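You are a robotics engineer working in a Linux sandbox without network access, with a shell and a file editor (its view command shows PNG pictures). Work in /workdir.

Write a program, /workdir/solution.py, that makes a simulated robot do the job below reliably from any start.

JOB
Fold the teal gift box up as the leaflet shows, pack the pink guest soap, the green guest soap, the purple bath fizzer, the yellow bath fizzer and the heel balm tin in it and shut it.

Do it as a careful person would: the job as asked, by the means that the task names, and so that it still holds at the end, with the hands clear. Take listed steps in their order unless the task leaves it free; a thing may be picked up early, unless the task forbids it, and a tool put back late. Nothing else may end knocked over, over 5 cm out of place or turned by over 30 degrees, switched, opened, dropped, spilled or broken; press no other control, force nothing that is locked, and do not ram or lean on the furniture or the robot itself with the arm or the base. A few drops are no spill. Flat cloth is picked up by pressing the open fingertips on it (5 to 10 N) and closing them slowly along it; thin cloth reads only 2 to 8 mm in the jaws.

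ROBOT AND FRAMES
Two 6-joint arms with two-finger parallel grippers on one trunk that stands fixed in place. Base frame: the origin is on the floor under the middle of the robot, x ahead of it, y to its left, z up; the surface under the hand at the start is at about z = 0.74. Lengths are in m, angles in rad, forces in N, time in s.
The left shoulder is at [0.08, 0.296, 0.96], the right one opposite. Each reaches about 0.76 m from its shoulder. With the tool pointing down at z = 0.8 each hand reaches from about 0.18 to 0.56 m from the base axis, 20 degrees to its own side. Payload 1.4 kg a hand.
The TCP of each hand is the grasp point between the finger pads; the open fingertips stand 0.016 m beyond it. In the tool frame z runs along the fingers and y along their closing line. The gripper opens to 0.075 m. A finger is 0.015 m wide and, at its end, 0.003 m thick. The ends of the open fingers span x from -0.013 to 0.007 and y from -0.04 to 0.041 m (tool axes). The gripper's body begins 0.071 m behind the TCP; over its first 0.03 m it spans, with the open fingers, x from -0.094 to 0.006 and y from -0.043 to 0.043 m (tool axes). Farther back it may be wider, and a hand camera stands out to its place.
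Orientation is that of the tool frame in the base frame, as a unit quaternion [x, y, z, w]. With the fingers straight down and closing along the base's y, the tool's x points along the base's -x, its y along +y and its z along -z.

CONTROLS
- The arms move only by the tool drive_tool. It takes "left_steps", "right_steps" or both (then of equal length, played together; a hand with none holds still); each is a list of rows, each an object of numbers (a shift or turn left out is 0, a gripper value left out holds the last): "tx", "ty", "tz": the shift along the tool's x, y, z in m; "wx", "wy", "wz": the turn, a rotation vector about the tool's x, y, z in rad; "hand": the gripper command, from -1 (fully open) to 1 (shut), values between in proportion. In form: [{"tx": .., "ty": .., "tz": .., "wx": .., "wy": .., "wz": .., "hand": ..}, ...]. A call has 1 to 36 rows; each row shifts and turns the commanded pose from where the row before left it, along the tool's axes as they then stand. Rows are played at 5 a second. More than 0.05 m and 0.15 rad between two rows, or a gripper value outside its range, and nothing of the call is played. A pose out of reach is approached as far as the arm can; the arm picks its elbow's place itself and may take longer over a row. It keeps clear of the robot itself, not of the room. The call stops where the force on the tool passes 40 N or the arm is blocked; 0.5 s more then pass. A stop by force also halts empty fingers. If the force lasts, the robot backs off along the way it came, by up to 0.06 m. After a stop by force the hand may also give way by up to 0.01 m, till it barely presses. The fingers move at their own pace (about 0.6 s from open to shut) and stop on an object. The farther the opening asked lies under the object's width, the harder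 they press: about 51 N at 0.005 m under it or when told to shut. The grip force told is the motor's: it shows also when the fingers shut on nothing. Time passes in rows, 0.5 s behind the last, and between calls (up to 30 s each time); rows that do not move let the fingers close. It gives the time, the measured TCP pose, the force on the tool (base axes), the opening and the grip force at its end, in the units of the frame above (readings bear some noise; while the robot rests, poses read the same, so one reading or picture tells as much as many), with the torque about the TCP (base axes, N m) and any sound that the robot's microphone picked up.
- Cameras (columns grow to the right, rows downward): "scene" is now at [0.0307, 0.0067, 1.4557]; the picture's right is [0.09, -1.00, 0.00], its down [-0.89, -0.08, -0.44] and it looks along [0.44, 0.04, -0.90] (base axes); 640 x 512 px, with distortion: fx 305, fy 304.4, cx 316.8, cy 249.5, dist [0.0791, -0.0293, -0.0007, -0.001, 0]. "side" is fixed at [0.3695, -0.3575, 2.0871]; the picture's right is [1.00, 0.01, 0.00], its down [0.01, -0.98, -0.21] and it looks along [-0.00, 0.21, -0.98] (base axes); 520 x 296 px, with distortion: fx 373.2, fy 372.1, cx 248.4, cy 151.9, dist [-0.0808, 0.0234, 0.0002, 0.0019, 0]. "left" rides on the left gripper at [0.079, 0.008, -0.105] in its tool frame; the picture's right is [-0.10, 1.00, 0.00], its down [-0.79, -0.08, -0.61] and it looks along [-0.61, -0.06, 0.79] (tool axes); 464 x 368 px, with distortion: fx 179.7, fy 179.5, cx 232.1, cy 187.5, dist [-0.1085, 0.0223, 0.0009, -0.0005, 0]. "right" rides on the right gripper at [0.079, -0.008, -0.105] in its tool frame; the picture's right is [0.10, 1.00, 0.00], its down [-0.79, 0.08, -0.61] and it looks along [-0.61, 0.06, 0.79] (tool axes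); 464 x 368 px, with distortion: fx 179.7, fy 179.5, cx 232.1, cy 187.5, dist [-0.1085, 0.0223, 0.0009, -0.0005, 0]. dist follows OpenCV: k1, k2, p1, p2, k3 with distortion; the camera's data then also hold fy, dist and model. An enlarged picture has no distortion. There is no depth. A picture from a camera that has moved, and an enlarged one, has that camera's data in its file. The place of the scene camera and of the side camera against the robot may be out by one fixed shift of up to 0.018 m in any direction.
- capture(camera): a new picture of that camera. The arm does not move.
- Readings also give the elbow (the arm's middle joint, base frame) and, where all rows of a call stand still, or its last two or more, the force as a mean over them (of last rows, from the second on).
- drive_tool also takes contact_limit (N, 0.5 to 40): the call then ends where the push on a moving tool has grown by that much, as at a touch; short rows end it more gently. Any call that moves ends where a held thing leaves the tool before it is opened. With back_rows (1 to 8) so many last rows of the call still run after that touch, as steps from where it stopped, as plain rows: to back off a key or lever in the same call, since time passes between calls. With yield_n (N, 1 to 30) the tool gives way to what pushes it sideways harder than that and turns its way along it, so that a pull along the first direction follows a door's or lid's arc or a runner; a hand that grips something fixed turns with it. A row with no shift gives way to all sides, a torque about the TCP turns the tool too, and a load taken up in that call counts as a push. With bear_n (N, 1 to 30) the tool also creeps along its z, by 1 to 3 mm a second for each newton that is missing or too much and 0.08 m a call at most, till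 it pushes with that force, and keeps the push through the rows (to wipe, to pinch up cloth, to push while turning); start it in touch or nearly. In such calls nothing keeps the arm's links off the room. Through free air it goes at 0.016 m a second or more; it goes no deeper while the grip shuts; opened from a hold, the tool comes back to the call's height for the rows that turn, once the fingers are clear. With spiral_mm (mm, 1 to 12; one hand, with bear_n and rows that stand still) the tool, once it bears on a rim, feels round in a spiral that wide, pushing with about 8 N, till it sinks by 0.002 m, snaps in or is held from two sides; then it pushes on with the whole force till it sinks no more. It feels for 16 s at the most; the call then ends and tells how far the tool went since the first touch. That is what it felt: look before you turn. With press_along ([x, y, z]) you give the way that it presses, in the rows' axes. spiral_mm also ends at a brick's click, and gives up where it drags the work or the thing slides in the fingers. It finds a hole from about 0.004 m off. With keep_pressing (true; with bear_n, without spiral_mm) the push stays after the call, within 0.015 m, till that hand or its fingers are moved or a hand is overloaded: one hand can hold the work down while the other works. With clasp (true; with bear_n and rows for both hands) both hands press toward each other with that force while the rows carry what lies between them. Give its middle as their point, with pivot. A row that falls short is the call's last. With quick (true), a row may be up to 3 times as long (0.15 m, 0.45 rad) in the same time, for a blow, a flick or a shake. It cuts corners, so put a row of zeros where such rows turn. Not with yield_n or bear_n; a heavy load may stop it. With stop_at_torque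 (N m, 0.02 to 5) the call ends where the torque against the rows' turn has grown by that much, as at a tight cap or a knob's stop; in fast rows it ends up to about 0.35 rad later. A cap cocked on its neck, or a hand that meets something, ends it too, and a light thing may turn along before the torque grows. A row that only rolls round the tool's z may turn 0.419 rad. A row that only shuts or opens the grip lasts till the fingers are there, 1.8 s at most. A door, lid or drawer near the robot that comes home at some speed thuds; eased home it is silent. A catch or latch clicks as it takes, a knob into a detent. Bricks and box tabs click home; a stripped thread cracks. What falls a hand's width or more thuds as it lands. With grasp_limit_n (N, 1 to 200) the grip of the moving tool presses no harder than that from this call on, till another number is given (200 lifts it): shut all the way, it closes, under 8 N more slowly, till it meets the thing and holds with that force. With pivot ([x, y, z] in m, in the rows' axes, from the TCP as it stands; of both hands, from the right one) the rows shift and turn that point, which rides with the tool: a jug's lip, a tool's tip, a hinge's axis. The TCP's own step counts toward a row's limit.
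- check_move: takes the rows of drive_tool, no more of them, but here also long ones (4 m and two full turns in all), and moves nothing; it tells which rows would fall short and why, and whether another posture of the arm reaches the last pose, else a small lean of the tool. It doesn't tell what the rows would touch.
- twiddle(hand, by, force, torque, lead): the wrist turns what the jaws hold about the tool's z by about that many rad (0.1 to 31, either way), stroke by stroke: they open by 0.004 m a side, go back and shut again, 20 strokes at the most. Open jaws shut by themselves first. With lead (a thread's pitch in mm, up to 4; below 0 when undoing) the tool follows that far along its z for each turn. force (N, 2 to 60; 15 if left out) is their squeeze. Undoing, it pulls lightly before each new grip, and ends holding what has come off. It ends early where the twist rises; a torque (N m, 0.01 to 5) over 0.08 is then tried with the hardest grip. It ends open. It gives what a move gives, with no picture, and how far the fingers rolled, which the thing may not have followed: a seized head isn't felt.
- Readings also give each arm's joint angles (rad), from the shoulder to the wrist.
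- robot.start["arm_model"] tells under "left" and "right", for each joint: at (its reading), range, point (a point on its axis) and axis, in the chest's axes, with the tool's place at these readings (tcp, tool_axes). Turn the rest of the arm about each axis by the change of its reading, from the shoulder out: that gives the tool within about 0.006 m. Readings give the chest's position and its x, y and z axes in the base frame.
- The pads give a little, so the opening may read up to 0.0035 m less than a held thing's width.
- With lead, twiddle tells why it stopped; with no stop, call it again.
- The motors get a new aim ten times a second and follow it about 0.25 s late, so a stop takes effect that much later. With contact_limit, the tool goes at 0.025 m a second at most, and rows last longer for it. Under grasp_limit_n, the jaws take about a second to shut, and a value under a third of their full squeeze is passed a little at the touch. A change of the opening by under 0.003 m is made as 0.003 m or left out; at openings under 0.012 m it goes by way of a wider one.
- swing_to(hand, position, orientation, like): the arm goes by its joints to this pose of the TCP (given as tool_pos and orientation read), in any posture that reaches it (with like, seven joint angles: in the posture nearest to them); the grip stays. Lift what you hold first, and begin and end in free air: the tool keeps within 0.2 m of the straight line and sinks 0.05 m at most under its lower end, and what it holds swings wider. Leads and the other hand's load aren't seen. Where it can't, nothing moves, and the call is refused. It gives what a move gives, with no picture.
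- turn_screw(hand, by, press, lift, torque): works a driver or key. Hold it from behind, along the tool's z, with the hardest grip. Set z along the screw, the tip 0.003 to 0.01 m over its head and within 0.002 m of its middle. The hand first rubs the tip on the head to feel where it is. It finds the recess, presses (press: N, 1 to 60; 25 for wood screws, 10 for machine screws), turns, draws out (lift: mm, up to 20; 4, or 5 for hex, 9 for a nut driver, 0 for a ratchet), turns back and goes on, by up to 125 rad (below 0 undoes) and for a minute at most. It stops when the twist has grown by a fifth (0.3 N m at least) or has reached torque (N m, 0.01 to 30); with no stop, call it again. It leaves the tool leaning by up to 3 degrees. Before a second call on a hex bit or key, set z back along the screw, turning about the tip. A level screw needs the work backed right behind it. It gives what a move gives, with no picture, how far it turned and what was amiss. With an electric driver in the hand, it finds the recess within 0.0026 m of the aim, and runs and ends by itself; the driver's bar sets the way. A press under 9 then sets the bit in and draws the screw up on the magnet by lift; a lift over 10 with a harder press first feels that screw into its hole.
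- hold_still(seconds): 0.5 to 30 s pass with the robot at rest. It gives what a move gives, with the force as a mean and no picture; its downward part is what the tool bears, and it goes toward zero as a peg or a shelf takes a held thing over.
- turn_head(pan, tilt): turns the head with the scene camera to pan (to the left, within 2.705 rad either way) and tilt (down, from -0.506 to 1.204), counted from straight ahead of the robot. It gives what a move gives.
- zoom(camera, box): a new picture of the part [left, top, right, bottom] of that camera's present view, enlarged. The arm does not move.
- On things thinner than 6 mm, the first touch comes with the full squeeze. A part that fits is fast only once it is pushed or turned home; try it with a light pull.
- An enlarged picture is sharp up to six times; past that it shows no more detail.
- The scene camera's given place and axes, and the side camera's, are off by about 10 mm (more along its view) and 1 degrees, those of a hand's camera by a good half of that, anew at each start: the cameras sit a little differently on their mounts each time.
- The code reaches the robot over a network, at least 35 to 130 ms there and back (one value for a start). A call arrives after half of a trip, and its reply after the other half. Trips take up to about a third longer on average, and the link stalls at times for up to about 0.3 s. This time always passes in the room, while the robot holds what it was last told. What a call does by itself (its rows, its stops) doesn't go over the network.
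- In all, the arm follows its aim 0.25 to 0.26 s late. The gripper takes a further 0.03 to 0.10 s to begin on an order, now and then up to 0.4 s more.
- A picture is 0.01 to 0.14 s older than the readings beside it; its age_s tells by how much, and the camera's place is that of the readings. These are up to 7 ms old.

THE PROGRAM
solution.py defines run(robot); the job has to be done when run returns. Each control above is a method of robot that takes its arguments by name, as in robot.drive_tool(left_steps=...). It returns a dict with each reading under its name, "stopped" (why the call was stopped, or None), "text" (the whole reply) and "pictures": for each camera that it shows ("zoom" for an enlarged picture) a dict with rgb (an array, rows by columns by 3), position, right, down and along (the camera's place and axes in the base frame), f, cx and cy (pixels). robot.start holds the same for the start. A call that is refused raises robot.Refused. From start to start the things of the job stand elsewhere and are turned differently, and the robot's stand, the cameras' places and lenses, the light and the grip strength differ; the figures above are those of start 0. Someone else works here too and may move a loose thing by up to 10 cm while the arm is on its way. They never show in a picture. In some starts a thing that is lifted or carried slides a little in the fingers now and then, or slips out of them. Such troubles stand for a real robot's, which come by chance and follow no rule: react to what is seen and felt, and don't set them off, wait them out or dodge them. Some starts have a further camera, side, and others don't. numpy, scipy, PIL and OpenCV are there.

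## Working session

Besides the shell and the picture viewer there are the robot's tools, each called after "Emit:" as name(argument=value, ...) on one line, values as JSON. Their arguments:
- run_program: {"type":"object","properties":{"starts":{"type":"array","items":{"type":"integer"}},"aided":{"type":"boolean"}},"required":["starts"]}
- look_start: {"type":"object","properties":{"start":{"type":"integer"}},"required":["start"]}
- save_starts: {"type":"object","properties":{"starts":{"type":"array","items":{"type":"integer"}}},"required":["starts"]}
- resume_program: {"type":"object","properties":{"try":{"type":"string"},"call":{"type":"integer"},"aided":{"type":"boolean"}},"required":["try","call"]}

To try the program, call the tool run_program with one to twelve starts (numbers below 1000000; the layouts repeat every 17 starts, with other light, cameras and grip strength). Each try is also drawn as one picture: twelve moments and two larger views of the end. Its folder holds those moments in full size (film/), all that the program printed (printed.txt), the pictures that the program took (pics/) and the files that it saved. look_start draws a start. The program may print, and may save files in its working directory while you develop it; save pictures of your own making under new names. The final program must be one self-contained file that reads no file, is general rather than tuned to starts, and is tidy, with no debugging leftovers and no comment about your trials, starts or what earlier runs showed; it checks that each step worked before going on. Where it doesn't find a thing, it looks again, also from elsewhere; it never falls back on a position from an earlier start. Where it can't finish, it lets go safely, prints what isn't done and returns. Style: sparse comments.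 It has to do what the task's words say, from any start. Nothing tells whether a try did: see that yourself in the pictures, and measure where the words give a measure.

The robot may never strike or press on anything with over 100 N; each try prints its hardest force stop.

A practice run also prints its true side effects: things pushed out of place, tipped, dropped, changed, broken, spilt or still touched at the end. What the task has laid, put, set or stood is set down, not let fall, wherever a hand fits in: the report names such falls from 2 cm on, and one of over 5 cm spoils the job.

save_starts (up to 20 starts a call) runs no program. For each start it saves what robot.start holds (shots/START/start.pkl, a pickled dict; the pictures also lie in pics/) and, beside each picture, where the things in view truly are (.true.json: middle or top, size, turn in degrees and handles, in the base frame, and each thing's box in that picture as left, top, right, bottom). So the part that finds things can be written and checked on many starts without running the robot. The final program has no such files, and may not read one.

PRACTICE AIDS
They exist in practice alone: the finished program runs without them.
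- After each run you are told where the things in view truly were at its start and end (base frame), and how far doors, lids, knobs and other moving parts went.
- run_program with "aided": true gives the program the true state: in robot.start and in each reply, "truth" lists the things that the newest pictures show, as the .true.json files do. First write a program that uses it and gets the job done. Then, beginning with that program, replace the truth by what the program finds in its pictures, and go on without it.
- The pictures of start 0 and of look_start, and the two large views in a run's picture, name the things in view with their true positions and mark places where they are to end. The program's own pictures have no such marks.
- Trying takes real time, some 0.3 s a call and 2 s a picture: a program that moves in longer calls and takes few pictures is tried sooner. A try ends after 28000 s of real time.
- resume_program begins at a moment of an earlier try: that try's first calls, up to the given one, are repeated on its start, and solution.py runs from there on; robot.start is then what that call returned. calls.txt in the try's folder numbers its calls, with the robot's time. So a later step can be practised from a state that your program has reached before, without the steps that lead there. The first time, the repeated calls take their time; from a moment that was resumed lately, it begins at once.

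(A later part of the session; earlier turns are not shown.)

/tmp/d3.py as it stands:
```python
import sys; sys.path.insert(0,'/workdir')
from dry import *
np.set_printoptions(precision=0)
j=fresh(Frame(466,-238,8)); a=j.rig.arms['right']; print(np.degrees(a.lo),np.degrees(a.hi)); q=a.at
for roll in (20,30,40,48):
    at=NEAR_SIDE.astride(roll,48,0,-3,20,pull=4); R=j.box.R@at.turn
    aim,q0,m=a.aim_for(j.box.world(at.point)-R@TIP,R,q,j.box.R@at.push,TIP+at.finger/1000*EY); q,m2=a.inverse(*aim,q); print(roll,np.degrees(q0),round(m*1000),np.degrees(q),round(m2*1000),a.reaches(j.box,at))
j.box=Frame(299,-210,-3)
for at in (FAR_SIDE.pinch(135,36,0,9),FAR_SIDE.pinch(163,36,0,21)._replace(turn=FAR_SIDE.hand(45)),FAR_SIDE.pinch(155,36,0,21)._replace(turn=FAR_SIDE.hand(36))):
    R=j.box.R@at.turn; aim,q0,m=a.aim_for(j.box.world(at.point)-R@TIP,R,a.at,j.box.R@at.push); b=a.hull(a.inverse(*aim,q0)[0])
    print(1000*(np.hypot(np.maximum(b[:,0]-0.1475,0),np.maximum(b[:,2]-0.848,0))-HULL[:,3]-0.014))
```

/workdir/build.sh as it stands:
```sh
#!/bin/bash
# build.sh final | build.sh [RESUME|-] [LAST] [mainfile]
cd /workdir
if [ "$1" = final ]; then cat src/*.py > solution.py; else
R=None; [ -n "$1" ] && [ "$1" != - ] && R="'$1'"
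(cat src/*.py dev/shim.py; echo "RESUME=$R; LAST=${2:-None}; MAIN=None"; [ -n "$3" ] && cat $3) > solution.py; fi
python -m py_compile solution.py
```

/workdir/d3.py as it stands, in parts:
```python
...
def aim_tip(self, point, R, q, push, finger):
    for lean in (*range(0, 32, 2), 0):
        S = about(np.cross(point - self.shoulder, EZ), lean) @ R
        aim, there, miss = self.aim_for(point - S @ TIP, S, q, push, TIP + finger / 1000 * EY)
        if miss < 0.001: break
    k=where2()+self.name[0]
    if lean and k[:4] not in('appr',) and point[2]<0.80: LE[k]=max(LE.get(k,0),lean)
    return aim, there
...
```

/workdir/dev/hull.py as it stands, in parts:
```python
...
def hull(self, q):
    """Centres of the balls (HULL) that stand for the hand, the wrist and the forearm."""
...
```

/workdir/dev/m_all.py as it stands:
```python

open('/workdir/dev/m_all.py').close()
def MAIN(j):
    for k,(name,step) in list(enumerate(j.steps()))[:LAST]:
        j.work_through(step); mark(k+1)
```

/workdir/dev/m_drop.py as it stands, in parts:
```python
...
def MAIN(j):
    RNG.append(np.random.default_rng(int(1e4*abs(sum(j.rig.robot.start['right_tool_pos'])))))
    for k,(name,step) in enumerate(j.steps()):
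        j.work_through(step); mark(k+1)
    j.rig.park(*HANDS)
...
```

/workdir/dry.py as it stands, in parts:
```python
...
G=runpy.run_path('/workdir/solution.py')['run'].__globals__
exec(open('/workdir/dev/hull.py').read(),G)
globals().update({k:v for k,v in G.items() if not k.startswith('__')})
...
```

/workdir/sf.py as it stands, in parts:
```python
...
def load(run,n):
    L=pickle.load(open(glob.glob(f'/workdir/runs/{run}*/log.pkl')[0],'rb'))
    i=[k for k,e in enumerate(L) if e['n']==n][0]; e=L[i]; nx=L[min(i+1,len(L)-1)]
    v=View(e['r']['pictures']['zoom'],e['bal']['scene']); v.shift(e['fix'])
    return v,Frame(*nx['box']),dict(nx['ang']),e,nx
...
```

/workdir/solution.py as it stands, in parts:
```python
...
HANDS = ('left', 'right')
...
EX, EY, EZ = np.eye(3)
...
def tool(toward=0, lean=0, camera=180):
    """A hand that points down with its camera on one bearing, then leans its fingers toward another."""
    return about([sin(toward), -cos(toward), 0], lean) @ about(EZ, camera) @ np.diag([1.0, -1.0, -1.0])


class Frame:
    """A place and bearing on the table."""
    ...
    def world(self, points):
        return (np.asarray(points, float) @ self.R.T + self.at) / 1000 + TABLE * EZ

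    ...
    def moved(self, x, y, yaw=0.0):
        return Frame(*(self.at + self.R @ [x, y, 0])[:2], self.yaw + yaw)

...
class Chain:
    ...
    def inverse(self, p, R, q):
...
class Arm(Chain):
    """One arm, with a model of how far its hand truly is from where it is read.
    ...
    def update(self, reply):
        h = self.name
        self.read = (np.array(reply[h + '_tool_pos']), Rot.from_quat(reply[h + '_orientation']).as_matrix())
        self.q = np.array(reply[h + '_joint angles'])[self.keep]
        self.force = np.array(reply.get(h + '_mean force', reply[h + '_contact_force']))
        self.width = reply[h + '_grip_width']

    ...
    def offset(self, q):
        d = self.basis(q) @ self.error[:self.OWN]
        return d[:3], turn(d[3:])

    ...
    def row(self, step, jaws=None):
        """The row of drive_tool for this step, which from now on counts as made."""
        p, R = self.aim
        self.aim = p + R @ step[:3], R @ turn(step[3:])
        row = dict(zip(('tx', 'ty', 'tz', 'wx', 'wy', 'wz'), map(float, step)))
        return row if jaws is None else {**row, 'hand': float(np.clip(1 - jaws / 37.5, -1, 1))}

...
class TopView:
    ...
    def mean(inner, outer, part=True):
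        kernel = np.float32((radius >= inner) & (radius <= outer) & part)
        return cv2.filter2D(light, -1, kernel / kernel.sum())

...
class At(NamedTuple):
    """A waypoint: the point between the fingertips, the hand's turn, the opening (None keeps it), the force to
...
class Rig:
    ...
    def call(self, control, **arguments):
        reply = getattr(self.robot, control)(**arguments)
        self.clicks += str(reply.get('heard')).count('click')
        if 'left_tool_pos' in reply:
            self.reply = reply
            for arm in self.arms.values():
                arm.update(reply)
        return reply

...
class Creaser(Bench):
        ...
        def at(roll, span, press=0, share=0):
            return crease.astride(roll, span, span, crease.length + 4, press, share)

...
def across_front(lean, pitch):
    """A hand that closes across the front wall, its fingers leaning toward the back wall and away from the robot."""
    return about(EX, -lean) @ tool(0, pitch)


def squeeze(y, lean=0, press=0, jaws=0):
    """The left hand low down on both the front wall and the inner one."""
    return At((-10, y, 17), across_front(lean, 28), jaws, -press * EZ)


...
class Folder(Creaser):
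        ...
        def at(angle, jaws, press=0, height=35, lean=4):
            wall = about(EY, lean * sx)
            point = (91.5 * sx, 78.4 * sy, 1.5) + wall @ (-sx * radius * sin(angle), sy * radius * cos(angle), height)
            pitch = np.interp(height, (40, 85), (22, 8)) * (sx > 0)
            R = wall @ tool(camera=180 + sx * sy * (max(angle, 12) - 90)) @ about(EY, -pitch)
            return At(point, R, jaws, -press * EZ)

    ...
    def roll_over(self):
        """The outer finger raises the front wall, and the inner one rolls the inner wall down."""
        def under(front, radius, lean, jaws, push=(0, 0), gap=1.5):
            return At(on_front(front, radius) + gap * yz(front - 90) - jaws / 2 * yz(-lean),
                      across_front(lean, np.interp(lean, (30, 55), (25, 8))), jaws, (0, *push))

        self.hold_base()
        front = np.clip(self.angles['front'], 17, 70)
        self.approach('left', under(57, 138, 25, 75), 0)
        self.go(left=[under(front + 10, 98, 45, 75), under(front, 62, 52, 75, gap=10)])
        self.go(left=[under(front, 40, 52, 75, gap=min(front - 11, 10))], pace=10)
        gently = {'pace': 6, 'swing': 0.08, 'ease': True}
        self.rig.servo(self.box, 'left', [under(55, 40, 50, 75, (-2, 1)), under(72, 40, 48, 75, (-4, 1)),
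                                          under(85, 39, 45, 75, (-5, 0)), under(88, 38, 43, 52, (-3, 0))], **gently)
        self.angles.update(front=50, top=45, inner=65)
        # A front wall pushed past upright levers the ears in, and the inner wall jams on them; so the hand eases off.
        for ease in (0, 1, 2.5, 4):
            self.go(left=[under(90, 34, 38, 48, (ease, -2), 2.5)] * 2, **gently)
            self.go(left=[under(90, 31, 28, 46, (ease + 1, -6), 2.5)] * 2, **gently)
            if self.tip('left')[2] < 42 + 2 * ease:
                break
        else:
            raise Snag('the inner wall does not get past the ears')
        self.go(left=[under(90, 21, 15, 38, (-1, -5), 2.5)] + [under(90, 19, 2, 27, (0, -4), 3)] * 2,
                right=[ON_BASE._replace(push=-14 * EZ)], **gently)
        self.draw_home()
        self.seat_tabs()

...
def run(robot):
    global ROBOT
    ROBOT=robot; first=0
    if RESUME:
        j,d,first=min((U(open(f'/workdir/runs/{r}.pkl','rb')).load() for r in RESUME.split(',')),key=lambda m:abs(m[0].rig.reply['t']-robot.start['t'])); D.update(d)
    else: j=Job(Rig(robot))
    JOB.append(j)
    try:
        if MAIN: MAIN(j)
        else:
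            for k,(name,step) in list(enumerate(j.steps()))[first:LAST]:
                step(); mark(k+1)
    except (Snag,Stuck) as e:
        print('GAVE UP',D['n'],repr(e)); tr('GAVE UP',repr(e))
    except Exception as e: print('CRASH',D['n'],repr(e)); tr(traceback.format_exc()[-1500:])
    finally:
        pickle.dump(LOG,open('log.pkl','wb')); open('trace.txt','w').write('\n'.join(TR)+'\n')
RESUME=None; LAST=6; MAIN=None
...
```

```bash
cd /workdir; ./build.sh final; cat > gp.py <<'E'
import pickle,glob,sys,re,numpy as np
import solution as S
src=open('dev/hull.py').read(); ns=dict(vars(S)); exec(src,ns)
HULL=ns['HULL']; np.set_printoptions(suppress=True,precision=1,linewidth=200)
st=pickle.load(open(sorted(glob.glob('shots/*/start.pkl'))[0],'rb'))
arms={h:S.Arm(h,st) for h in S.HANDS}
for d in sorted(glob.glob('runs/*/log.pkl')):
    run=d.split('/')[1]
    if int(run[:3])<int(sys.argv[1]): continue
    try: L=pickle.load(open(d,'rb'))
    except Exception as e: continue
    tr={int(m[1]):m[2] for l in open(d.replace('log.pkl','trace.txt')) if (m:=re.match(r'#(\d+) (\w*)',l))}
    best={}
    for e in L:
        r=e['r']
        if 'left_joint angles' not in r or e['name']!='drive_tool': continue
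        B=[arms[h].hull(np.array(r[h+'_joint angles'])[arms[h].keep]) for h in S.HANDS]
        G=np.linalg.norm(B[0][:,None]-B[1],axis=2)-HULL[:,3:]-HULL[:,3]+0.019
        i,j=np.unravel_index(G.argmin(),G.shape); k=tr.get(e['n'],'')
        if k not in best or G.min()<best[k][0]: best[k]=(G.min(),i,j,e['n'],e['box'])
    print(run,' '.join(f"{k}:{1000*v[0]:.0f}({v[1]},{v[2]})"+(f"[{v[4][0]:.0f},{v[4][1]:.0f},{v[4][2]:.0f}]" if k=='seat_tabs' else '') for k,v in best.items() if v[0]<0.03))
E
python gp.py 100
```

```text
103_start54 seat_tabs:21(4,1)[372,-204,-4]
112_start311 seat_tabs:20(4,1)[380,-183,-3]
115_start1039 seat_tabs:19(4,1)[384,-216,0]
116_start332 
117_start332 
118_start332 
119_start311 approach:18(13,15) seat_tabs:17(4,1)[373,-187,-3]
119_start325 crease_top:28(13,15) seat_tabs:17(4,1)[383,-212,-3]
119_start326 seat_tabs:19(4,1)[369,-207,1]
119_start329 crease_top:21(13,15) seat_tabs:18(4,1)[380,-177,-1]
119_start330 seat_tabs:18(4,1)[376,-195,-6]
119_start333 seat_tabs:14(4,1)[380,-184,-6]
119_start335 seat_tabs:24(4,1)[364,-214,-1]
119_start336 crease_top:24(13,15) seat_tabs:29(8,5)[384,-173,-3]
119_start339 seat_tabs:24(8,5)[393,-194,-6]
119_start341 seat_tabs:15(4,1)[375,-204,-4]
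120_start325 
121_start333 
122_start1010 seat_tabs:19(4,1)[390,-188,-3]
122_start1013 seat_tabs:14(4,1)[375,-217,-2]
122_start1033 crease_top:24(13,15) seat_tabs:25(8,5)[370,-185,-5]
122_start1049 
122_start326 crease_top:28(13,15) seat_tabs:15(4,1)[367,-198,-3]
122_start339 seat_tabs:21(4,1)[383,-193,-2]
122_start341 
122_start349 crease_top:28(13,15)
123_start1049 
125_start1060 crease_top:22(13,15) seat_tabs:20(4,1)[396,-184,-2] release:12(13,17) persist:11(13,17)
125_start1063 crease_top:25(13,15) release:24(13,17) persist:24(13,17)
```

```bash
cd /workdir; cat > gp2.py <<'E'
import pickle,glob,sys,re,numpy as np
import solution as S
src=open('dev/hull.py').read(); ns=dict(vars(S)); exec(src,ns)
HULL=ns['HULL']; np.set_printoptions(suppress=True,precision=2,linewidth=200)
st=pickle.load(open(sorted(glob.glob('shots/*/start.pkl'))[0],'rb'))
arms={h:S.Arm(h,st) for h in S.HANDS}
for d in sorted(glob.glob('runs/*/log.pkl')):
    run=d.split('/')[1]
    if int(run[:3])<int(sys.argv[1]): continue
    try: L=pickle.load(open(d,'rb'))
    except Exception as e: continue
    tr={int(m[1]):l for l in open(d.replace('log.pkl','trace.txt')) if (m:=re.match(r'#(\d+) (\w*)',l))}
    for e in L:
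        r=e['r']; t=tr.get(e['n'],'')
        if 'seat_tabs  l' in t and 'w=28' in t or 'would meet the other' in t and 'seat_tabs' in t:
            Q=[np.array(r[h+'_joint angles'])[arms[h].keep] for h in S.HANDS]
            B=[arms[h].hull(q) for h,q in zip(S.HANDS,Q)]
            G=np.linalg.norm(B[0][:,None]-B[1],axis=2)-HULL[:,3:]-HULL[:,3]+0.019
            o=np.argsort(G.ravel())[:4]
            print(run,e['n'],'MEET' if 'meet' in t else '    ',' '.join(f"{1000*G.ravel()[k]:.0f}{divmod(int(k),18)}" for k in o),f"wf {1000*G[13:,13:].min():.0f}",np.round(e['box']),np.array(r['left_tool_pos'])*1000,np.array(r['right_tool_pos'])*1000)
E
python gp2.py 100
```

```text
103_start54 285      26(8, 5) 26(4, 1) 38(4, 2) 43(4, 5) wf 72 [ 372. -204.   -4.] [ 375.8 -118.5  762.1] [ 466.7 -137.   804.1]
103_start54 288      71(13, 11) 79(8, 11) 103(4, 11) 115(14, 11) wf 132 [ 372. -204.   -4.] [ 377.6 -120.5  836.3] [ 465.7 -291.2  844.6]
103_start54 289      533(8, 11) 550(6, 11) 557(9, 11) 560(10, 11) wf 641 [ 372. -204.   -4.] [324.7 351.5 958.5] [ 465.7 -291.1  844.5]
112_start311 285      25(4, 1) 29(8, 5) 39(4, 2) 45(4, 5) wf 72 [ 380. -183.   -3.] [ 378.4 -118.8  763.1] [ 468.4 -136.9  806.3]
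112_start311 288      70(13, 11) 81(8, 11) 106(4, 11) 114(14, 11) wf 133 [ 380. -183.   -3.] [ 378.3 -118.9  838.8] [ 467.9 -288.4  846.7]
112_start311 289      512(8, 11) 534(6, 11) 538(9, 11) 538(13, 11) wf 621 [ 380. -183.   -3.] [316.4 330.  953.3] [ 467.9 -288.1  846.6]
115_start1039 234      21(8, 5) 28(4, 1) 39(4, 2) 40(4, 5) wf 71 [ 384. -216.    0.] [ 368.4 -115.7  766.1] [ 456.2 -126.8  802.7]
115_start1039 237      70(13, 11) 77(8, 11) 105(4, 11) 113(14, 11) wf 130 [ 384. -216.    0.] [ 369.5 -118.5  841.2] [ 467.7 -284.4  845.2]
115_start1039 238      547(8, 11) 562(6, 11) 569(9, 11) 572(10, 11) wf 650 [ 384. -216.    0.] [304.2 366.4 954.5] [ 467.8 -284.5  845.2]
119_start311 316      23(4, 1) 26(8, 5) 37(4, 2) 44(4, 5) wf 72 [ 373. -187.   -3.] [ 375.1 -121.1  764.5] [ 463.3 -139.6  806.6]
119_start311 319      68(13, 11) 80(8, 11) 107(4, 11) 112(14, 11) wf 133 [ 373. -187.   -3.] [ 375.4 -121.4  837.3] [ 463.2 -292.4  846.8]
119_start311 320      512(8, 11) 532(6, 11) 537(9, 11) 538(13, 11) wf 619 [ 373. -187.   -3.] [321.4 328.7 957.7] [ 463.2 -292.4  846.9]
119_start325 249      18(8, 5) 25(4, 1) 36(4, 2) 40(4, 5) wf 72 [ 383. -212.   -3.] [ 373.7 -113.4  765.4] [ 458.1 -128.5  802.8]
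119_start325 252      62(13, 11) 72(8, 11) 102(4, 11) 107(14, 11) wf 131 [ 383. -212.   -3.] [ 376.1 -118.   840.2] [ 460.1 -287.4  843.5]
119_start325 253      544(8, 11) 559(6, 11) 566(9, 11) 569(10, 11) wf 646 [ 383. -212.   -3.] [301.5 361.5 955. ] [ 460.2 -287.3  843.5]
119_start326 282      24(4, 1) 24(8, 5) 37(4, 2) 43(4, 5) wf 75 [ 369. -207.    1.] [ 353.7 -112.6  764. ] [ 442.9 -126.1  804.4]
119_start326 285      72(13, 11) 79(8, 11) 105(4, 11) 113(14, 11) wf 129 [ 369. -207.    1.] [ 355.5 -113.7  837.6] [ 455.7 -280.2  846. ]
119_start326 286      531(8, 11) 549(6, 11) 555(9, 11) 559(4, 11) wf 639 [ 369. -207.    1.] [307.2 360.9 955.3] [ 455.8 -280.1  846. ]
119_start329 317      23(4, 1) 30(8, 5) 38(4, 2) 45(4, 5) wf 74 [ 380. -177.   -1.] [ 361.4 -108.7  764.8] [ 448.6 -118.8  808. ]
119_start329 320      65(13, 11) 71(8, 11) 99(4, 11) 110(14, 11) wf 129 [ 380. -177.   -1.] [ 363.6 -111.   841. ] [ 454.3 -269.2  847.8]
119_start329 321      503(8, 11) 521(6, 11) 527(9, 11) 530(4, 11) wf 610 [ 380. -177.   -1.] [304.7 339.  952. ] [ 454.3 -269.1  847.8]
119_start330 259      22(4, 1) 31(8, 5) 41(4, 2) 50(4, 0) wf 77 [ 376. -195.   -6.] [ 377.  -114.   762.8] [ 466.1 -135.5  809.3]
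119_start330 262      76(13, 11) 87(8, 11) 114(4, 11) 121(14, 11) wf 142 [ 376. -195.   -6.] [ 375.7 -114.5  837.2] [ 460.9 -287.1  846.4]
119_start330 263      534(8, 11) 550(6, 11) 557(9, 11) 561(10, 11) wf 641 [ 376. -195.   -6.] [304.2 343.2 956.1] [ 460.9 -287.1  846.5]
119_start333 267      16(4, 1) 25(8, 5) 38(4, 2) 45(4, 0) wf 83 [ 380. -184.   -6.] [ 371.8 -108.9  760.6] [ 458.7 -136.6  806.5]
119_start333 270      67(13, 11) 86(8, 11) 113(14, 11) 117(4, 11) wf 150 [ 380. -184.   -6.] [ 374.  -108.8  834.6] [ 450.4 -289.3  845. ]
119_start333 271      526(8, 11) 543(6, 11) 551(9, 11) 553(4, 11) wf 636 [ 380. -184.   -6.] [300.4 334.4 952.5] [ 450.5 -289.3  845.1]
119_start335 259      28(8, 5) 30(4, 1) 41(4, 2) 41(4, 5) wf 74 [ 364. -214.   -1.] [ 363.1 -121.5  766.2] [ 451.9 -131.6  805.4]
119_start335 262      74(13, 11) 76(8, 11) 101(4, 11) 116(14, 11) wf 126 [ 364. -214.   -1.] [ 363.4 -121.8  839.5] [ 460.8 -280.5  847. ]
119_start335 263      536(8, 11) 550(6, 11) 557(9, 11) 560(10, 11) wf 640 [ 364. -214.   -1.] [316.9 363.5 957.2] [ 460.8 -280.4  846.9]
119_start336 269      29(8, 5) 36(4, 1) 38(4, 5) 45(4, 2) wf 66 [ 384. -173.   -3.] [ 374.9 -116.4  768. ] [ 470.7 -123.5  801.8]
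119_start336 272      74(8, 11) 79(13, 11) 96(4, 11) 121(9, 11) wf 133 [ 384. -173.   -3.] [ 377.5 -118.7  844.9] [ 472.5 -277.3  842.8]
119_start336 273      510(8, 11) 526(6, 11) 536(4, 11) 536(9, 11) wf 620 [ 384. -173.   -3.] [318.  335.2 959.4] [ 472.5 -277.6  842.8]
119_start339 280      25(8, 5) 28(4, 1) 40(4, 2) 43(4, 5) wf 82 [ 393. -194.   -6.] [ 369.8 -108.8  764.2] [ 461.2 -126.4  805. ]
119_start339 283      75(13, 11) 79(8, 11) 105(4, 11) 122(9, 11) wf 145 [ 393. -194.   -6.] [ 373.  -111.1  841.6] [ 455.  -281.3  840.8]
119_start339 284      541(8, 11) 557(6, 11) 565(9, 11) 568(4, 11) wf 648 [ 393. -194.   -6.] [295.4 357.3 955.7] [ 455.  -281.2  840.9]
119_start341 284      20(8, 5) 21(4, 1) 38(4, 2) 47(4, 5) wf 76 [ 375. -204.   -4.] [ 369.4 -112.1  762. ] [ 459.1 -131.1  803. ]
119_start341 287      66(13, 11) 82(8, 11) 113(14, 11) 113(4, 11) wf 148 [ 375. -204.   -4.] [ 371.4 -113.1  835.8] [ 456.4 -290.1  841.4]
119_start341 288      546(8, 11) 557(6, 11) 569(9, 11) 574(10, 11) wf 653 [ 375. -204.   -4.] [319.8 356.5 954.9] [ 456.5 -290.1  841.5]
122_start1010 252      23(4, 1) 31(8, 5) 42(4, 2) 51(4, 0) wf 78 [ 390. -188.   -3.] [ 373.3 -112.6  763.6] [ 463.6 -132.2  808.5]
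122_start1010 255      77(13, 11) 88(8, 11) 114(4, 11) 121(14, 11) wf 142 [ 390. -188.   -3.] [ 374.6 -114.8  840. ] [ 464.4 -284.2  848.8]
122_start1010 256      526(8, 11) 544(6, 11) 550(9, 11) 554(13, 11) wf 635 [ 390. -188.   -3.] [309.5 340.5 955.9] [ 464.3 -284.1  848.7]
122_start1013 277      17(4, 1) 28(8, 5) 40(4, 2) 46(4, 0) wf 82 [ 375. -217.   -2.] [ 363.1 -116.2  759.6] [ 453.1 -139.9  806.4]
122_start1013 280      71(13, 11) 86(8, 11) 114(4, 11) 115(14, 11) wf 140 [ 375. -217.   -2.] [ 364.6 -118.6  836. ] [ 455.8 -291.5  843.6]
122_start1013 281      553(8, 11) 568(6, 11) 578(9, 11) 580(4, 11) wf 663 [ 375. -217.   -2.] [312.2 361.2 958. ] [ 455.9 -291.5  843.6]
122_start1033 257      25(8, 5) 35(4, 5) 36(4, 1) 41(4, 2) wf 68 [ 370. -185.   -5.] [ 370.8 -116.5  768.3] [ 464.2 -121.5  802.1]
122_start1033 260      75(8, 11) 79(13, 11) 96(4, 11) 121(9, 11) wf 135 [ 370. -185.   -5.] [ 372.1 -116.4  844.9] [ 466.5 -274.7  843.7]
122_start1033 261      520(8, 11) 534(6, 11) 545(9, 11) 547(4, 11) wf 630 [ 370. -185.   -5.] [316.1 346.3 955.6] [ 466.5 -274.7  843.7]
122_start326 263      21(8, 5) 22(4, 1) 34(4, 2) 43(4, 5) wf 78 [ 367. -198.   -3.] [ 358.4 -103.   761.7] [ 443.6 -123.2  803.6]
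122_start326 266      73(13, 11) 76(8, 11) 101(4, 11) 117(14, 11) wf 137 [ 367. -198.   -3.] [ 358.5 -103.   838.9] [ 444.1 -275.2  838.8]
122_start326 267      524(8, 11) 541(6, 11) 549(9, 11) 552(4, 11) wf 635 [ 367. -198.   -3.] [309.4 357.7 955.7] [ 444.1 -275.2  838.9]
122_start339 276      22(8, 5) 26(4, 1) 38(4, 2) 41(4, 5) wf 81 [ 383. -193.   -2.] [ 355.7 -110.3  765. ] [ 445.2 -120.5  805.4]
122_start339 279      72(13, 11) 79(8, 11) 106(4, 11) 117(14, 11) wf 139 [ 383. -193.   -2.] [ 356.2 -113.   840.3] [ 449.8 -276.9  845. ]
122_start339 280      530(8, 11) 545(6, 11) 554(9, 11) 558(4, 11) wf 637 [ 383. -193.   -2.] [294.1 353.4 954.4] [ 449.8 -276.9  845. ]
122_start349 263      32(4, 5) 37(8, 5) 49(4, 1) 51(4, 2) wf 65 [ 401. -177.   -3.] [ 369.3 -125.5  779.1] [ 466.7 -121.8  806.2]
122_start349 266      81(8, 11) 95(13, 11) 95(4, 11) 129(8, 12) wf 137 [ 401. -177.   -3.] [ 367.9 -125.5  851.1] [ 467.4 -275.1  844.6]
122_start349 267      522(8, 11) 542(6, 11) 547(4, 11) 550(9, 11) wf 633 [ 401. -177.   -3.] [300.6 344.4 959.7] [ 467.4 -275.   844.7]
125_start1060 278 MEET 23(4, 1) 29(8, 5) 36(4, 2) 43(4, 5) wf 60 [ 396. -184.   -2.] [ 381.1 -105.1  765.2] [ 466.4 -115.4  808.6]
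125_start1060 319      23(4, 1) 28(8, 5) 36(4, 2) 44(4, 5) wf 57 [ 404. -183.   -3.] [ 391.1 -104.2  764.5] [ 477.5 -116.5  807. ]
125_start1060 320 MEET 23(4, 1) 28(8, 5) 36(4, 2) 44(4, 5) wf 57 [ 404. -183.   -3.] [ 391.2 -104.3  764.5] [ 477.4 -116.5  807. ]
125_start1060 362      24(4, 1) 24(8, 5) 35(4, 2) 40(4, 5) wf 53 [ 413. -178.   -4.] [ 402.5 -100.   766.3] [ 486.6 -113.4  806.4]
125_start1060 363 MEET 24(8, 5) 24(4, 1) 34(4, 2) 40(4, 5) wf 53 [ 413. -178.   -4.] [ 402.6 -100.   766.4] [ 486.4 -113.7  806. ]
125_start1063 286 MEET 36(4, 5) 38(8, 5) 47(4, 1) 52(4, 2) wf 60 [ 419. -179.   -2.] [ 379.5 -115.8  775.5] [ 478.9 -113.3  806.4]
125_start1063 324 MEET 40(8, 5) 42(4, 5) 45(4, 1) 51(4, 2) wf 59 [ 428. -177.   -3.] [ 381.9 -115.2  767.9] [ 488.3 -113.3  805.9]
125_start1063 365 MEET 38(8, 5) 41(4, 5) 44(4, 1) 51(4, 2) wf 57 [ 439. -177.   -5.] [ 396.7 -108.9  768.1] [ 501.6 -114.9  806.3]
```

View /workdir/runs/125_start1060/film/10_626s.png

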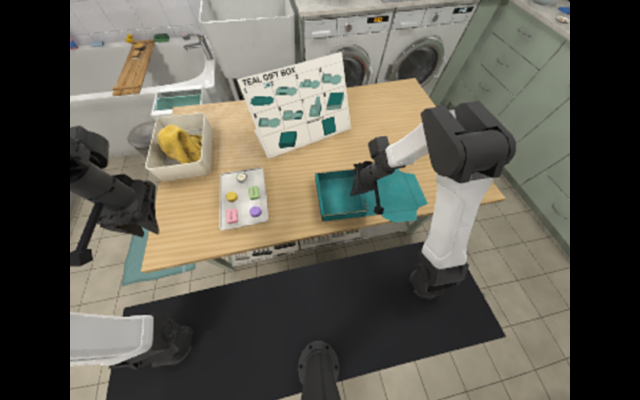

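```bash
cd /workdir; cat d3.py; cat > gp3.py <<'E'
import pickle,glob,sys,re,numpy as np
import solution as S
from solution import *
src=open('dev/hull.py').read(); ns=dict(vars(S)); exec(src,ns)
HULL=ns['HULL']; np.set_printoptions(suppress=True,precision=2,linewidth=200)
st=pickle.load(open(sorted(glob.glob('shots/*/start.pkl'))[0],'rb'))
arms={h:S.Arm(h,st) for h in S.HANDS}
def balls(h,F,at):
    a=arms[h]; aim,q=a.aim_tip(F.world(at.point),F.R@at.turn,a.at,F.R@np.array(at.push,float),0)
    q,m=a.inverse(*aim,q); return a.hull(q),m
def gaps(F,l,r):
    (A,m1),(B,m2)=balls('left',F,l),balls('right',F,r)
    G=np.linalg.norm(A[:,None]-B,axis=2)-HULL[:,3:]-HULL[:,3]+0.019
    return f"{1000*G[13:,13:].min():.0f}/{1000*G[:13,:13].min():.0f}"+('!' if max(m1,m2)>0.001 else '')
L=squeeze(78,jaws=28)
for name,R in (('145,20',tool(145,20,110)),('140,22',tool(140,22,110)),('135,24',tool(135,24,110))):
  print(name)
  for yaw in (0,-3,-6,-9):
    print(' yaw',yaw,' | '.join(f'y{y}: '+' '.join(gaps(Frame(x,y,yaw),L,At((68,76,55),R,0,-28*EZ)) for x in (365,385,405)) for y in (-210,-195,-180)))
E
python gp3.py
```

```text
from dry2 import *
LE={}
def aim_tip(self, point, R, q, push, finger):
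    for lean in (*range(0, 32, 2), 0):
        S = about(np.cross(point - self.shoulder, EZ), lean) @ R
        aim, there, miss = self.aim_for(point - S @ TIP, S, q, push, TIP + finger / 1000 * EY)
        if miss < 0.001: break
    k=where2()+self.name[0]
    if lean and k[:4] not in('appr',) and point[2]<0.80: LE[k]=max(LE.get(k,0),lean)
    return aim, there
Arm.aim_tip=aim_tip
Job.carry=lambda s,*a:None
for x in (365,385,395,405,415,425):
    j=fresh(Frame(x,-200,-3)); j.angles.update({'near side':82,'far side':82}); LE.clear()
    j.fold_ears(); j.raise_front(); j.lock_front(); print(x,LE,report(),flush=True)
145,20
 yaw 0 y-210: 41/35 29/38 18/41 | y-195: 40/34 29/38 18/42 | y-180: 39/34 28/38 19/42
 yaw -3 y-210: 41/34 30/37 20/41 | y-195: 40/34 30/37 20/41 | y-180: 40/33 30/37 21/41
 yaw -6 y-210: 41/33 31/36 22/40 | y-195: 41/33 32/36 23/40 | y-180: 41/32 32/36 25/41
 yaw -9 y-210: 43/32 33/35 26/39 | y-195: 43/32 35/35 27/40 | y-180: 44/31 36/35 29/40
140,22
 yaw 0 y-210: 43/30 32/33 22/37 | y-195: 42/29 31/33 22/37 | y-180: 41/29 31/33 23/38
 yaw -3 y-210: 43/29 33/32 24/36 | y-195: 43/28 33/32 25/37 | y-180: 43/28 33/32 26/37
 yaw -6 y-210: 44/28 34/31 26/36 | y-195: 44/27 35/31 28/36 | y-180: 45/27 36/31 29/36
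 yaw -9 y-210: 46/27 37/30 30/35 | y-195: 46/26 38/30 32/35 | y-180: 47/26 40/31 34/36
135,24
 yaw 0 y-210: 45/24 34/28 25/32 | y-195: 44/24 34/28 26/32 | y-180: 44/24 34/28 27/33
 yaw -3 y-210: 45/23 36/27 27/31 | y-195: 45/23 36/27 29/32 | y-180: 45/23 37/27 30/32
 yaw -6 y-210: 46/22 38/26 30/31 | y-195: 47/22 39/26 32/31 | y-180: 48/22 40/26 34/32
 yaw -9 y-210: 49/21 41/25 34/30 | y-195: 50/21 42/25 37/30 | y-180: 51/21 44/26 39/31
```

```bash
cd /workdir; cat src/85_packer.py; cat ed.py; cat dev/m_all.py; cat sl_stat.py | head -40
```

```text
class Packer(Creaser):
    """Moves the treats and their tray."""

    def survey(self):
        near = np.array([450, 130])
        view = self.rig.zoom(ROOM.world([np.r_[near, 0]]), 230)
        seen = [spot.at[:2] for treat in TREATS if (spot := find_treat(view, treat, near, 230))]
        self.find_tray(np.median(seen or [near], axis=0))
        self.tray_home = self.tray
        self.table = FreeTable(self.rig.overview(), self.box, self.tray)

    def tray_reach(self):
        """How far the tray spreads to either side of its middle."""
        return abs(self.tray.R[1, :2]) @ TRAY / 2

    def make_room(self):
        least = self.origin[1] + self.tray_reach() + 20
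        if self.tray.at[1] < least - 12:
            self.slide_tray(self.table.place_for_tray(self.tray, least))

    def put_tray_back(self):
        self.find_tray(self.tray.at[:2])
        if self.tray.apart(self.tray_home) > 30:
            most = self.tray_home.at[1] - self.tray_reach() - 100
            self.persist('the box is in the way of the tray', lambda: self.box.at[1] < most + 8,
                         lambda: self.push_box(most))
            self.slide_tray(self.tray_home)

    def push_box(self, to_y):
        at = At((0, 84, 33), tool(-90, 42, 90), 70)
        self.approach('left', at.shifted(15 * EY), 45)
        self.box = self.box.moved(0, to_y - self.box.at[1])
        self.go(left=[at, at, at.backed(80)], pace=10)

    def slide_tray(self, place):
        """Takes the tray by its left rim, on the line of the move through its middle."""
        rig = self.rig
        for _ in range(4):
            tray = self.tray
            place = Frame(*place.at[:2], tray.yaw + (place.yaw - tray.yaw + 90) % 180 - 90)
            if tray.apart(place) < 25:
                return
            quarter = round(tray.yaw / 90)
            half_x, half_y = np.roll(TRAY, quarter) / 2
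            start, end = tray.moved(0, 0, -90 * quarter), place.moved(0, 0, -90 * quarter)
            dx, dy, _ = start.local(end.world([0, 0, 0]))
            at = At((np.clip(half_y * dx / (dy or 1), 45 - half_x, half_x - 45), half_y - 2, 5), tool(0, 15), 24)
            try:
                rig.travel(start, 'left', at.shifted(25 * EZ))
                rig.settle('left')
                rig.go(start, left=[at] * 2 + [at._replace(jaws=0)] * 6, pace=8, grip=30)
                rig.go(end, left=[at._replace(jaws=0)] * 3 + [at] * 3 + [at.shifted(60 * EZ)], pace=8, swing=0.04)
            except Snag:
                self.release()
            self.find_tray((tray.at + place.at)[:2] / 2)
        raise Stuck('the tray does not come along')

    def wall_distance(self, point):
        return self.box.outside((91.5, 79), point)

    def rim_distance(self, point):
        return self.tray.outside(TRAY / 2, point)

    def review(self):
        """Finds the box and the treats anew, and fetches the box back if it has strayed."""
        self.rig.park('left', height=95)
        self.look()
        if self.box.apart(self.before_robot(*PACKING_PLACE)) > 55:
            self.carry(self.before_robot(*PACKING_PLACE))
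        self.rig.park('right', height=self.clearance())
        self.find_treats()

    def next_treat(self, placed, tries):
        """The next treat that has not been set down at its place, or None. Those in the box come first, and those
        that may be hidden under others last."""
        def urgency(treat):
            spot = self.spots.get(treat)
            return not spot, tries[treat] // 4, spot and self.wall_distance(spot.at) > 0

        self.review()
        for treat in sorted(TREATS, key=urgency):
            spot = self.spots[treat] = self.spots.get(treat) or self.search(treat)
            if treat in placed and np.linalg.norm(spot.at - self.box.moved(*treat.place).at) < 12:
                continue
            if tries[treat] < 10:
                return treat
            if self.wall_distance(spot.at) > -THICKNESS:
                raise Stuck(f'the {treat.name} is not well in the box')
        return None

    def pack(self):
        placed, missed, tries = set(), {}, dict.fromkeys(TREATS, 0)
        while treat := self.next_treat(placed, tries):
            tries[treat] += 1
            placed.discard(treat)
            try:
                self.put(treat, *self.pick(treat, missed))
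                placed.add(treat)
            except Snag:
                self.set_down()

    def grasp(self, treat, spot):
        """The grip within reach that leaves the fingers most room, and how far it leans. A treat that does not lie
        flat is best taken by its ends."""
        off_box, off_tray = np.sign([self.wall_distance(spot.at), self.rim_distance(spot.at)])

        def cost(option):
            (bearing, size), lean, aside = option
            hand = Frame(*spot.at[:2], bearing).moved(aside, 0)
            ends, shanks = ([hand.moved(x, side * (size / 2 + 12)).at for side in (-1, 1) for x in (back, 12)]
                            for back in (-5, -5 - 0.8 * lean))
            gaps = [np.linalg.norm(end - place.at) - other.length / 2
                    for end in ends for other, place in self.spots.items() if other != treat]
            gaps += [off_box * self.wall_distance(shank) - 8 for shank in shanks]
            gaps += [3 * off_tray * self.rim_distance(end) for end in ends]
            room = min(gaps + [self.table.room[self.table.cell(hand.moved(30, 0).at)] - 45, 12])
            awkward = size != treat.width if spot.flat else abs(cos(bearing - spot.yaw)) > 0.5
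            return 12 * awkward + 0.3 * abs(lean - treat.lean - 2) + 0.03 * abs(bearing + 25) + abs(aside) / 2 - room

        if spot.flat and treat.width == treat.length:
            holds = [(bearing, treat.width) for bearing in range(-105, 76, 15)]
        else:
            holds = [(spot.yaw + 90 * k, treat.length if k % 2 else treat.width) for k in range(-2, 2)]
        for (bearing, size), lean, aside in sorted(product(holds, range(-10, 48, 4), (0, -5, 5)), key=cost):
            point = Frame(*spot.at[:2], bearing).moved(aside, 0).at + 8.5 * EZ
            at = At(point, tool(bearing, lean, bearing + 180), size + 20)
            if bearing < 85 and self.rig.arms['left'].reaches(ROOM, at):
                return at, lean
        raise Stuck(f'the {treat.name} is out of reach')

    def pick(self, treat, missed):
        """Gives the measure that the treat is held by and the hand's lean. Where the hand camera does not find the
        treat lying flat, the scene camera has to see it there a second time."""
        rig, spot = self.rig, self.spots[treat]
        rig.travel(ROOM, 'left', self.grasp(treat, spot)[0].shifted(60 * EZ))
        rig.settle('left')
        seen = find_treat(rig.hand_view('left'), treat, spot.at[:2], 18)
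        if seen and seen.flat and spot.flat:
            spot = Spot(*seen.at[:2], spot.yaw + (seen.yaw - spot.yaw + 45) % 90 - 45)
        elif np.linalg.norm(missed.get(treat, ROOM).at - spot.at) > 5:
            missed[treat] = spot
            raise Snag('it is not where it was')
        at, lean = self.grasp(treat, spot)
        rig.go(ROOM, left=[at.shifted(60 * EZ), at.shifted(22 * EZ)])
        rig.settle('left')
        rig.go(ROOM, left=[at] * 2 + [at._replace(jaws=0)] * 7, pace=10, grip=12)
        size = min(treat.width, treat.length, THICKNESS, key=lambda size: abs(size - rig.opening('left')))
        self.check_hold(size, 4)
        return size, lean

    def check_hold(self, size, leeway=8):
        if abs(self.rig.opening('left') - size) > leeway:
            raise Snag('it is not in the hand')

    def put(self, treat, size, lean):
        """Carries the treat low, lifts it over the front wall and sets it down."""
        rig, bearing = self.rig, -30 if treat.width == treat.length else -90 * (size == treat.length)
        at = At(np.r_[treat.place, 7.5], tool(bearing, np.clip(lean, treat.lean - 8, 30), bearing + 180), 0)
        start = At(self.box.local(rig.goals['left'].point), self.box.R.T @ rig.goals['left'].turn, 0)
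        low = start.shifted(35 * EZ)
        before_wall = low.shifted(-max(low.point[1] - 135, 0) * EY)
        self.go(left=[low, before_wall, before_wall.shifted(35 * EZ), at.shifted(70 * EZ)], pace=20)
        self.check_hold(size)
        self.go(left=[at.shifted(28 * EZ)], pace=20)
        rig.settle('left')
        self.check_hold(size)
        self.go(left=[at.shifted(height * EZ) for height in (18, 10, 4, 1, 0, 0)])
        free = at._replace(jaws=size + 8)
        self.go(left=[free] * 3 + [free.shifted(20 * EZ), free.shifted(80 * EZ)])

    def set_down(self):
        """Lowers whatever the left hand still holds till it rests, and lets go."""
        rig = self.rig
        if rig.opening('left') > 12 and rig.goals['left'].jaws == 0:
            here = ROOM.local(rig.arms['left'].tip)
            way = [At(np.r_[here[:2], z], rig.goals['left'].turn) for z in np.arange(here[2], 8, -10)]
            with suppress(Snag):
                rig.servo(ROOM, 'left', way, most=4)
        self.release()
import glob
def sub(f,a,b):
    f=glob.glob(f'/workdir/src/{f}*.py')[0] if '.' not in f else f
    s=open(f).read(); assert s.count(a)==1,(f,a,s.count(a)); open(f,'w').write(s.replace(a,b))
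def between(f,a,z,b):
    f=glob.glob(f'/workdir/src/{f}*.py')[0] if '.' not in f else f
    s=open(f).read(); assert s.count(a)==1,(f,a,s.count(a)); i=s.index(a); j=s.index(z,i+1) if z else len(s); open(f,'w').write(s[:i]+b+s[j:])

open('/workdir/dev/m_all.py').close()
def MAIN(j):
    for k,(name,step) in list(enumerate(j.steps()))[:LAST]:
        j.work_through(step); mark(k+1)
import glob,re,numpy as np
R=[]
for f in sorted(glob.glob('runs/*/trace.txt')):
    if int(f.split('/')[1][:3])<99: continue
    op=0
    for l in open(f):
        if re.match(r'#\d+ slide ',l): op=1
        elif op and l.strip().startswith('fit'):
            m=re.search(r'moved\[\s*(\S+)\s+(\S+)\s+(\S+?)\s*\]',l); x,y,a=map(float,m.groups()); R.append((x,y,a,np.hypot(x,y)+150*abs(np.radians(a)))); op=0
R=np.array(R); print(len(R),R.mean(0),np.percentile(R[:,3],[50,75,90,95,99,100]))
```

```bash
cd /workdir; cat > gp4.py <<'E'
import pickle,glob,sys,re,numpy as np
import solution as S
from solution import *
src=open('dev/hull.py').read(); ns=dict(vars(S)); exec(src,ns)
HULL=ns['HULL']; np.set_printoptions(suppress=True,precision=2,linewidth=200)
st=pickle.load(open(sorted(glob.glob('shots/*/start.pkl'))[0],'rb'))
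arms={h:S.Arm(h,st) for h in S.HANDS}
def balls(h,F,at):
    a=arms[h]; aim,q=a.aim_tip(F.world(at.point),F.R@at.turn,a.at,F.R@np.array(at.push,float),0)
    q,m=a.inverse(*aim,q); return a.hull(q),m
def gaps(F,l,r):
    (A,m1),(B,m2)=balls('left',F,l),balls('right',F,r)
    G=np.linalg.norm(A[:,None]-B,axis=2)-HULL[:,3:]-HULL[:,3]+0.019
    return f"{1000*G[13:,13:].min():.0f}/{1000*G[:13,:13].min():.0f}"+('!' if max(m1,m2)>0.001 else '')
R=At((68,76,55),tool(145,20,110),0,-28*EZ)
for d in sorted(glob.glob('runs/*/log.pkl')):
    run=d.split('/')[1]
    if int(run[:3])<100: continue
    try: L=pickle.load(open(d,'rb'))
    except Exception as e: continue
    tr={int(m[1]):l for l in open(d.replace('log.pkl','trace.txt')) if (m:=re.match(r'#(\d+) (\w*)',l))}
    seat=[e for e in L if 'seat_tabs' in tr.get(e['n'],'')[:16]]
    if not seat: continue
    e=seat[7]
    for h in HANDS: arms[h].error=e['err'][h]
    F=Frame(*e['box']); meet=any('meet the other' in tr[x['n']] for x in seat[:16])
    org=np.mean([1000*arms[h].offset(arms[h].at)[0][:2] for h in HANDS],0)
    print(run,'MEET' if meet else '    ',np.round(e['box']),np.round(F.at[:2]-org),*[gaps(F,At((-10,78,17),across_front(0,p),28),R) for p in (28,32,36)],'|',gaps(F.moved(-12,0),squeeze(78),R))
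E
python gp4.py
```

```text
103_start54      [ 372. -204.   -4.] [ 392. -201.] 28/42 38/46 50/51 | 34/40
112_start311      [ 380. -183.   -3.] [ 393. -203.] 25/37 36/42 48/46 | 32/36
115_start1039      [ 384. -216.    0.] [ 384. -195.] 29/29 39/33 50/37 | 36/27
119_start311      [ 373. -187.   -3.] [ 388. -206.] 28/36 39/41 51/45 | 35/35
119_start325      [ 383. -212.   -3.] [ 382. -194.] 28/29 38/32 48/36 | 35/27
119_start326      [ 369. -207.    1.] [ 373. -197.] 36/39 47/44 59/49 | 44/38
119_start329      [ 380. -177.   -1.] [ 383. -192.] 32/44 45/49 58/53 | 39/43
119_start330      [ 376. -195.   -6.] [ 384. -202.] 33/35 44/40 55/45 | 39/33
119_start333      [ 380. -184.   -6.] [ 378. -197.] 37/25 45/29 55/34 | 43/23
119_start335      [ 364. -214.   -1.] [ 380. -202.] 36/43 48/48 60/54 | 43/42
119_start336      [ 384. -173.   -3.] [ 397. -190.] 23/49 34/54 47/58 | 29/47
119_start339      [ 393. -194.   -6.] [ 382. -186.] 36/29 45/33 55/38 | 41/27
119_start341      [ 375. -204.   -4.] [ 385. -189.] 38/16 45/18 53/22 | 43/14
122_start1010      [ 390. -188.   -3.] [ 390. -197.] 33/34 44/39 56/44 | 39/32
122_start1013      [ 375. -217.   -2.] [ 379. -205.] 36/27 46/32 57/37 | 43/26
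122_start1033      [ 370. -185.   -5.] [ 385. -189.] 27/46 38/51 50/55 | 32/44
122_start326      [ 367. -198.   -3.] [ 371. -188.] 36/38 47/42 58/47 | 43/36
122_start339      [ 383. -193.   -2.] [ 373. -186.] 38/29 48/33 59/38 | 44/28
122_start349      [ 401. -177.   -3.] [ 395. -188.] 36/61 49/66 62/72 | 41/59
125_start1060 MEET [ 396. -184.   -2.] [ 401. -190.] 23/49 36/54 49/59 | 29/47
125_start1063 MEET [ 419. -179.   -2.] [ 406. -183.] 31/63 44/68 57/74 | 35/60
```

```bash
cd /workdir; sed -n '325,420p' runs/125_start1063/trace.txt | grep -E "fit|click|MARK" | cut -c1-220; cat dry2.py | head -90
```

```text
#284 seat_tabs  r 71,75,61 e=3,-1,6 F=-2,-3,26 w=0.0/41 inner=99 top=82 heard: click, click
   fit 428,-182,-3 moved[ 9.1 -2.7 -1.2] err[ 0.8 -2.5 -0.3] mis=0.000 d=0.3 ns88 fs90 inner75/86? ffe85/90? fbe92/86? nfe91? nbe67/86 front84/89
   fit 438,-182,-5 moved[10.4 -4.2 -1.9] err[ 1.2 -2.3 -0.2] mis=0.000 d=0.3 ns89 fs90 inner74/85? ffe84/90? fbe85? nfe94/90? nbe50/86 front85/90
   fit 439,-180,-5 moved[ 0.8 -3.2 -0.3] err[ 1.2 -2.4  0.5] mis=0.002 d=0.3 ns88 fs90 inner-45/85 ffe79/90? fbe85 nfe89 nbe27/86 front82/90
   fit 439,-179,-5 moved[-0.3  0.4 -0. ] err[ 0.9 -1.9  0.5] mis=0.000 d=0.2 fbe88 nbe47/86
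MARK 6 371 t 678.9
"""dry2.py [layouts]: whole job on the fake robot"""
from dry import *
import json,glob
def truth(k):
    T={}
    for f in glob.glob(f'/workdir/shots/{k}/pics/*.true.json'):
        d=json.load(open(f)); d=d if isinstance(d,list) else d.get('things',d)
        T.update({t['name']:t for t in d})
    return T
Fr=lambda t,o=0:Spot(t['centre'][0]*1000,t['centre'][1]*1000,(t.get('yaw',0)+o+90)%180-90)
Bench.look=lambda s,*r:None; Bench.fit=lambda s,*a:False; Rig.zoom=lambda s,*a:None
class BF:
    def __init__(s,*a):pass
    def misfit(s): return 0
G['BoxFit']=BF; Bench.compare=lambda s,v:BF()
def after(name,f):
    old=getattr(Job,name)
    def _g(s,*a): r=old(s,*a); f(s,*a); return r
    setattr(Job,name,_g)
after('lift',lambda s,c:s.angles.update({c.name:22}))
after('wedge',lambda s,c:s.angles.update({c.name:45}))
after('bend_over',lambda s,c:s.angles.update({c.name:85 if c.furthest>120 else 60}))
after('flatten',lambda s,c:s.angles.update({c.name:100}))
after('turn_ear',lambda s,sd,e,sy:s.angles.update({e:82}))
after('nudge_ear',lambda s,sx:s.angles.update({f"{'far' if sx>0 else 'near'} back ear":85}))
after('draw_home',lambda s:setattr(s.rig,'clicks',2))
after('put',lambda s,t,z,l:s.spots.update({t:s.box.moved(*t.place)}))
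Job.check_hold=lambda s,*t:None; Rig.hand_view=lambda s,h:None; G['find_treat']=lambda v,t,*a:JOB[0].spots[t]
Rig.opening=lambda s,h:40 if h=='right' else 8
Job.find_treats=lambda s,*a:s.rig.park('left',height=95)
_m=Job.most_roll
def _mr(s,m,w):
    r=_m(s,m,w)
    if r<m: print(f'{where2()}{m:.0f}>{r:.0f}',end=' ')
    return r
Job.most_roll=_mr
def find_tray(s,near):
    new=Frame(*(2*near-s.tray.at[:2]),s.tray.yaw)
    for t in TREATS:
        if s.wall_distance(s.spots[t].at)>0: s.spots[t]=Spot(*(s.spots[t].at+new.at-s.tray.at)[:2],s.spots[t].yaw)
    s.tray=new; s.rig.park('left')
Job.find_tray=find_tray
def where2():
    f=sys._getframe(1)
    while f:
        if isinstance(f.f_locals.get('self'),Bench) and not f.f_code.co_name.startswith(('_','<')) and f.f_code.co_name not in('go','approach'):
            c=f.f_locals.get('crease'); return f.f_code.co_name+(':'+sh(c.name) if c else '')
        f=f.f_back
    return ''
import dry; dry.where=where2
_gr=Job.grasp; GR=[]
def gr(s,t,sp):
    at,l=_gr(s,t,sp); x=-at.turn[:,0]; GR.append(f"{np.degrees(np.arctan2(x[1],x[0])):.0f}/{l}/{at.jaws}/{np.linalg.norm(at.point[:2]-sp.at[:2]):.0f}"); return at,l
Job.grasp=gr
if __name__=='__main__':
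  for k in map(int,sys.argv[1:] or range(17)):
    T=truth(k); j=fresh(Fr(T['teal gift box'])); D['rows']=0
    j.spots={t:Fr(T[t.name],90) for t in TREATS}; j.tray=j.tray_home=Frame(*(j.spots[TREATS[2]].at+j.spots[TREATS[3]].at)[:2]/2,j.spots[TREATS[3]].yaw-3)
    j.table=FreeTable(View(Fake(k).start['pictures']['scene']),j.box,j.tray); j.table.blocked[:]=0; j.table.room[:]=100
    try:
        for name,step in j.steps()[1:]: step()
    except Stuck as e: print(e)
    print(k,I([*j.tray_home.at[:2],j.tray_home.yaw]),f"{D['rows']/5:.0f}s",report(),GR[::2],flush=True); GR.clear()
```

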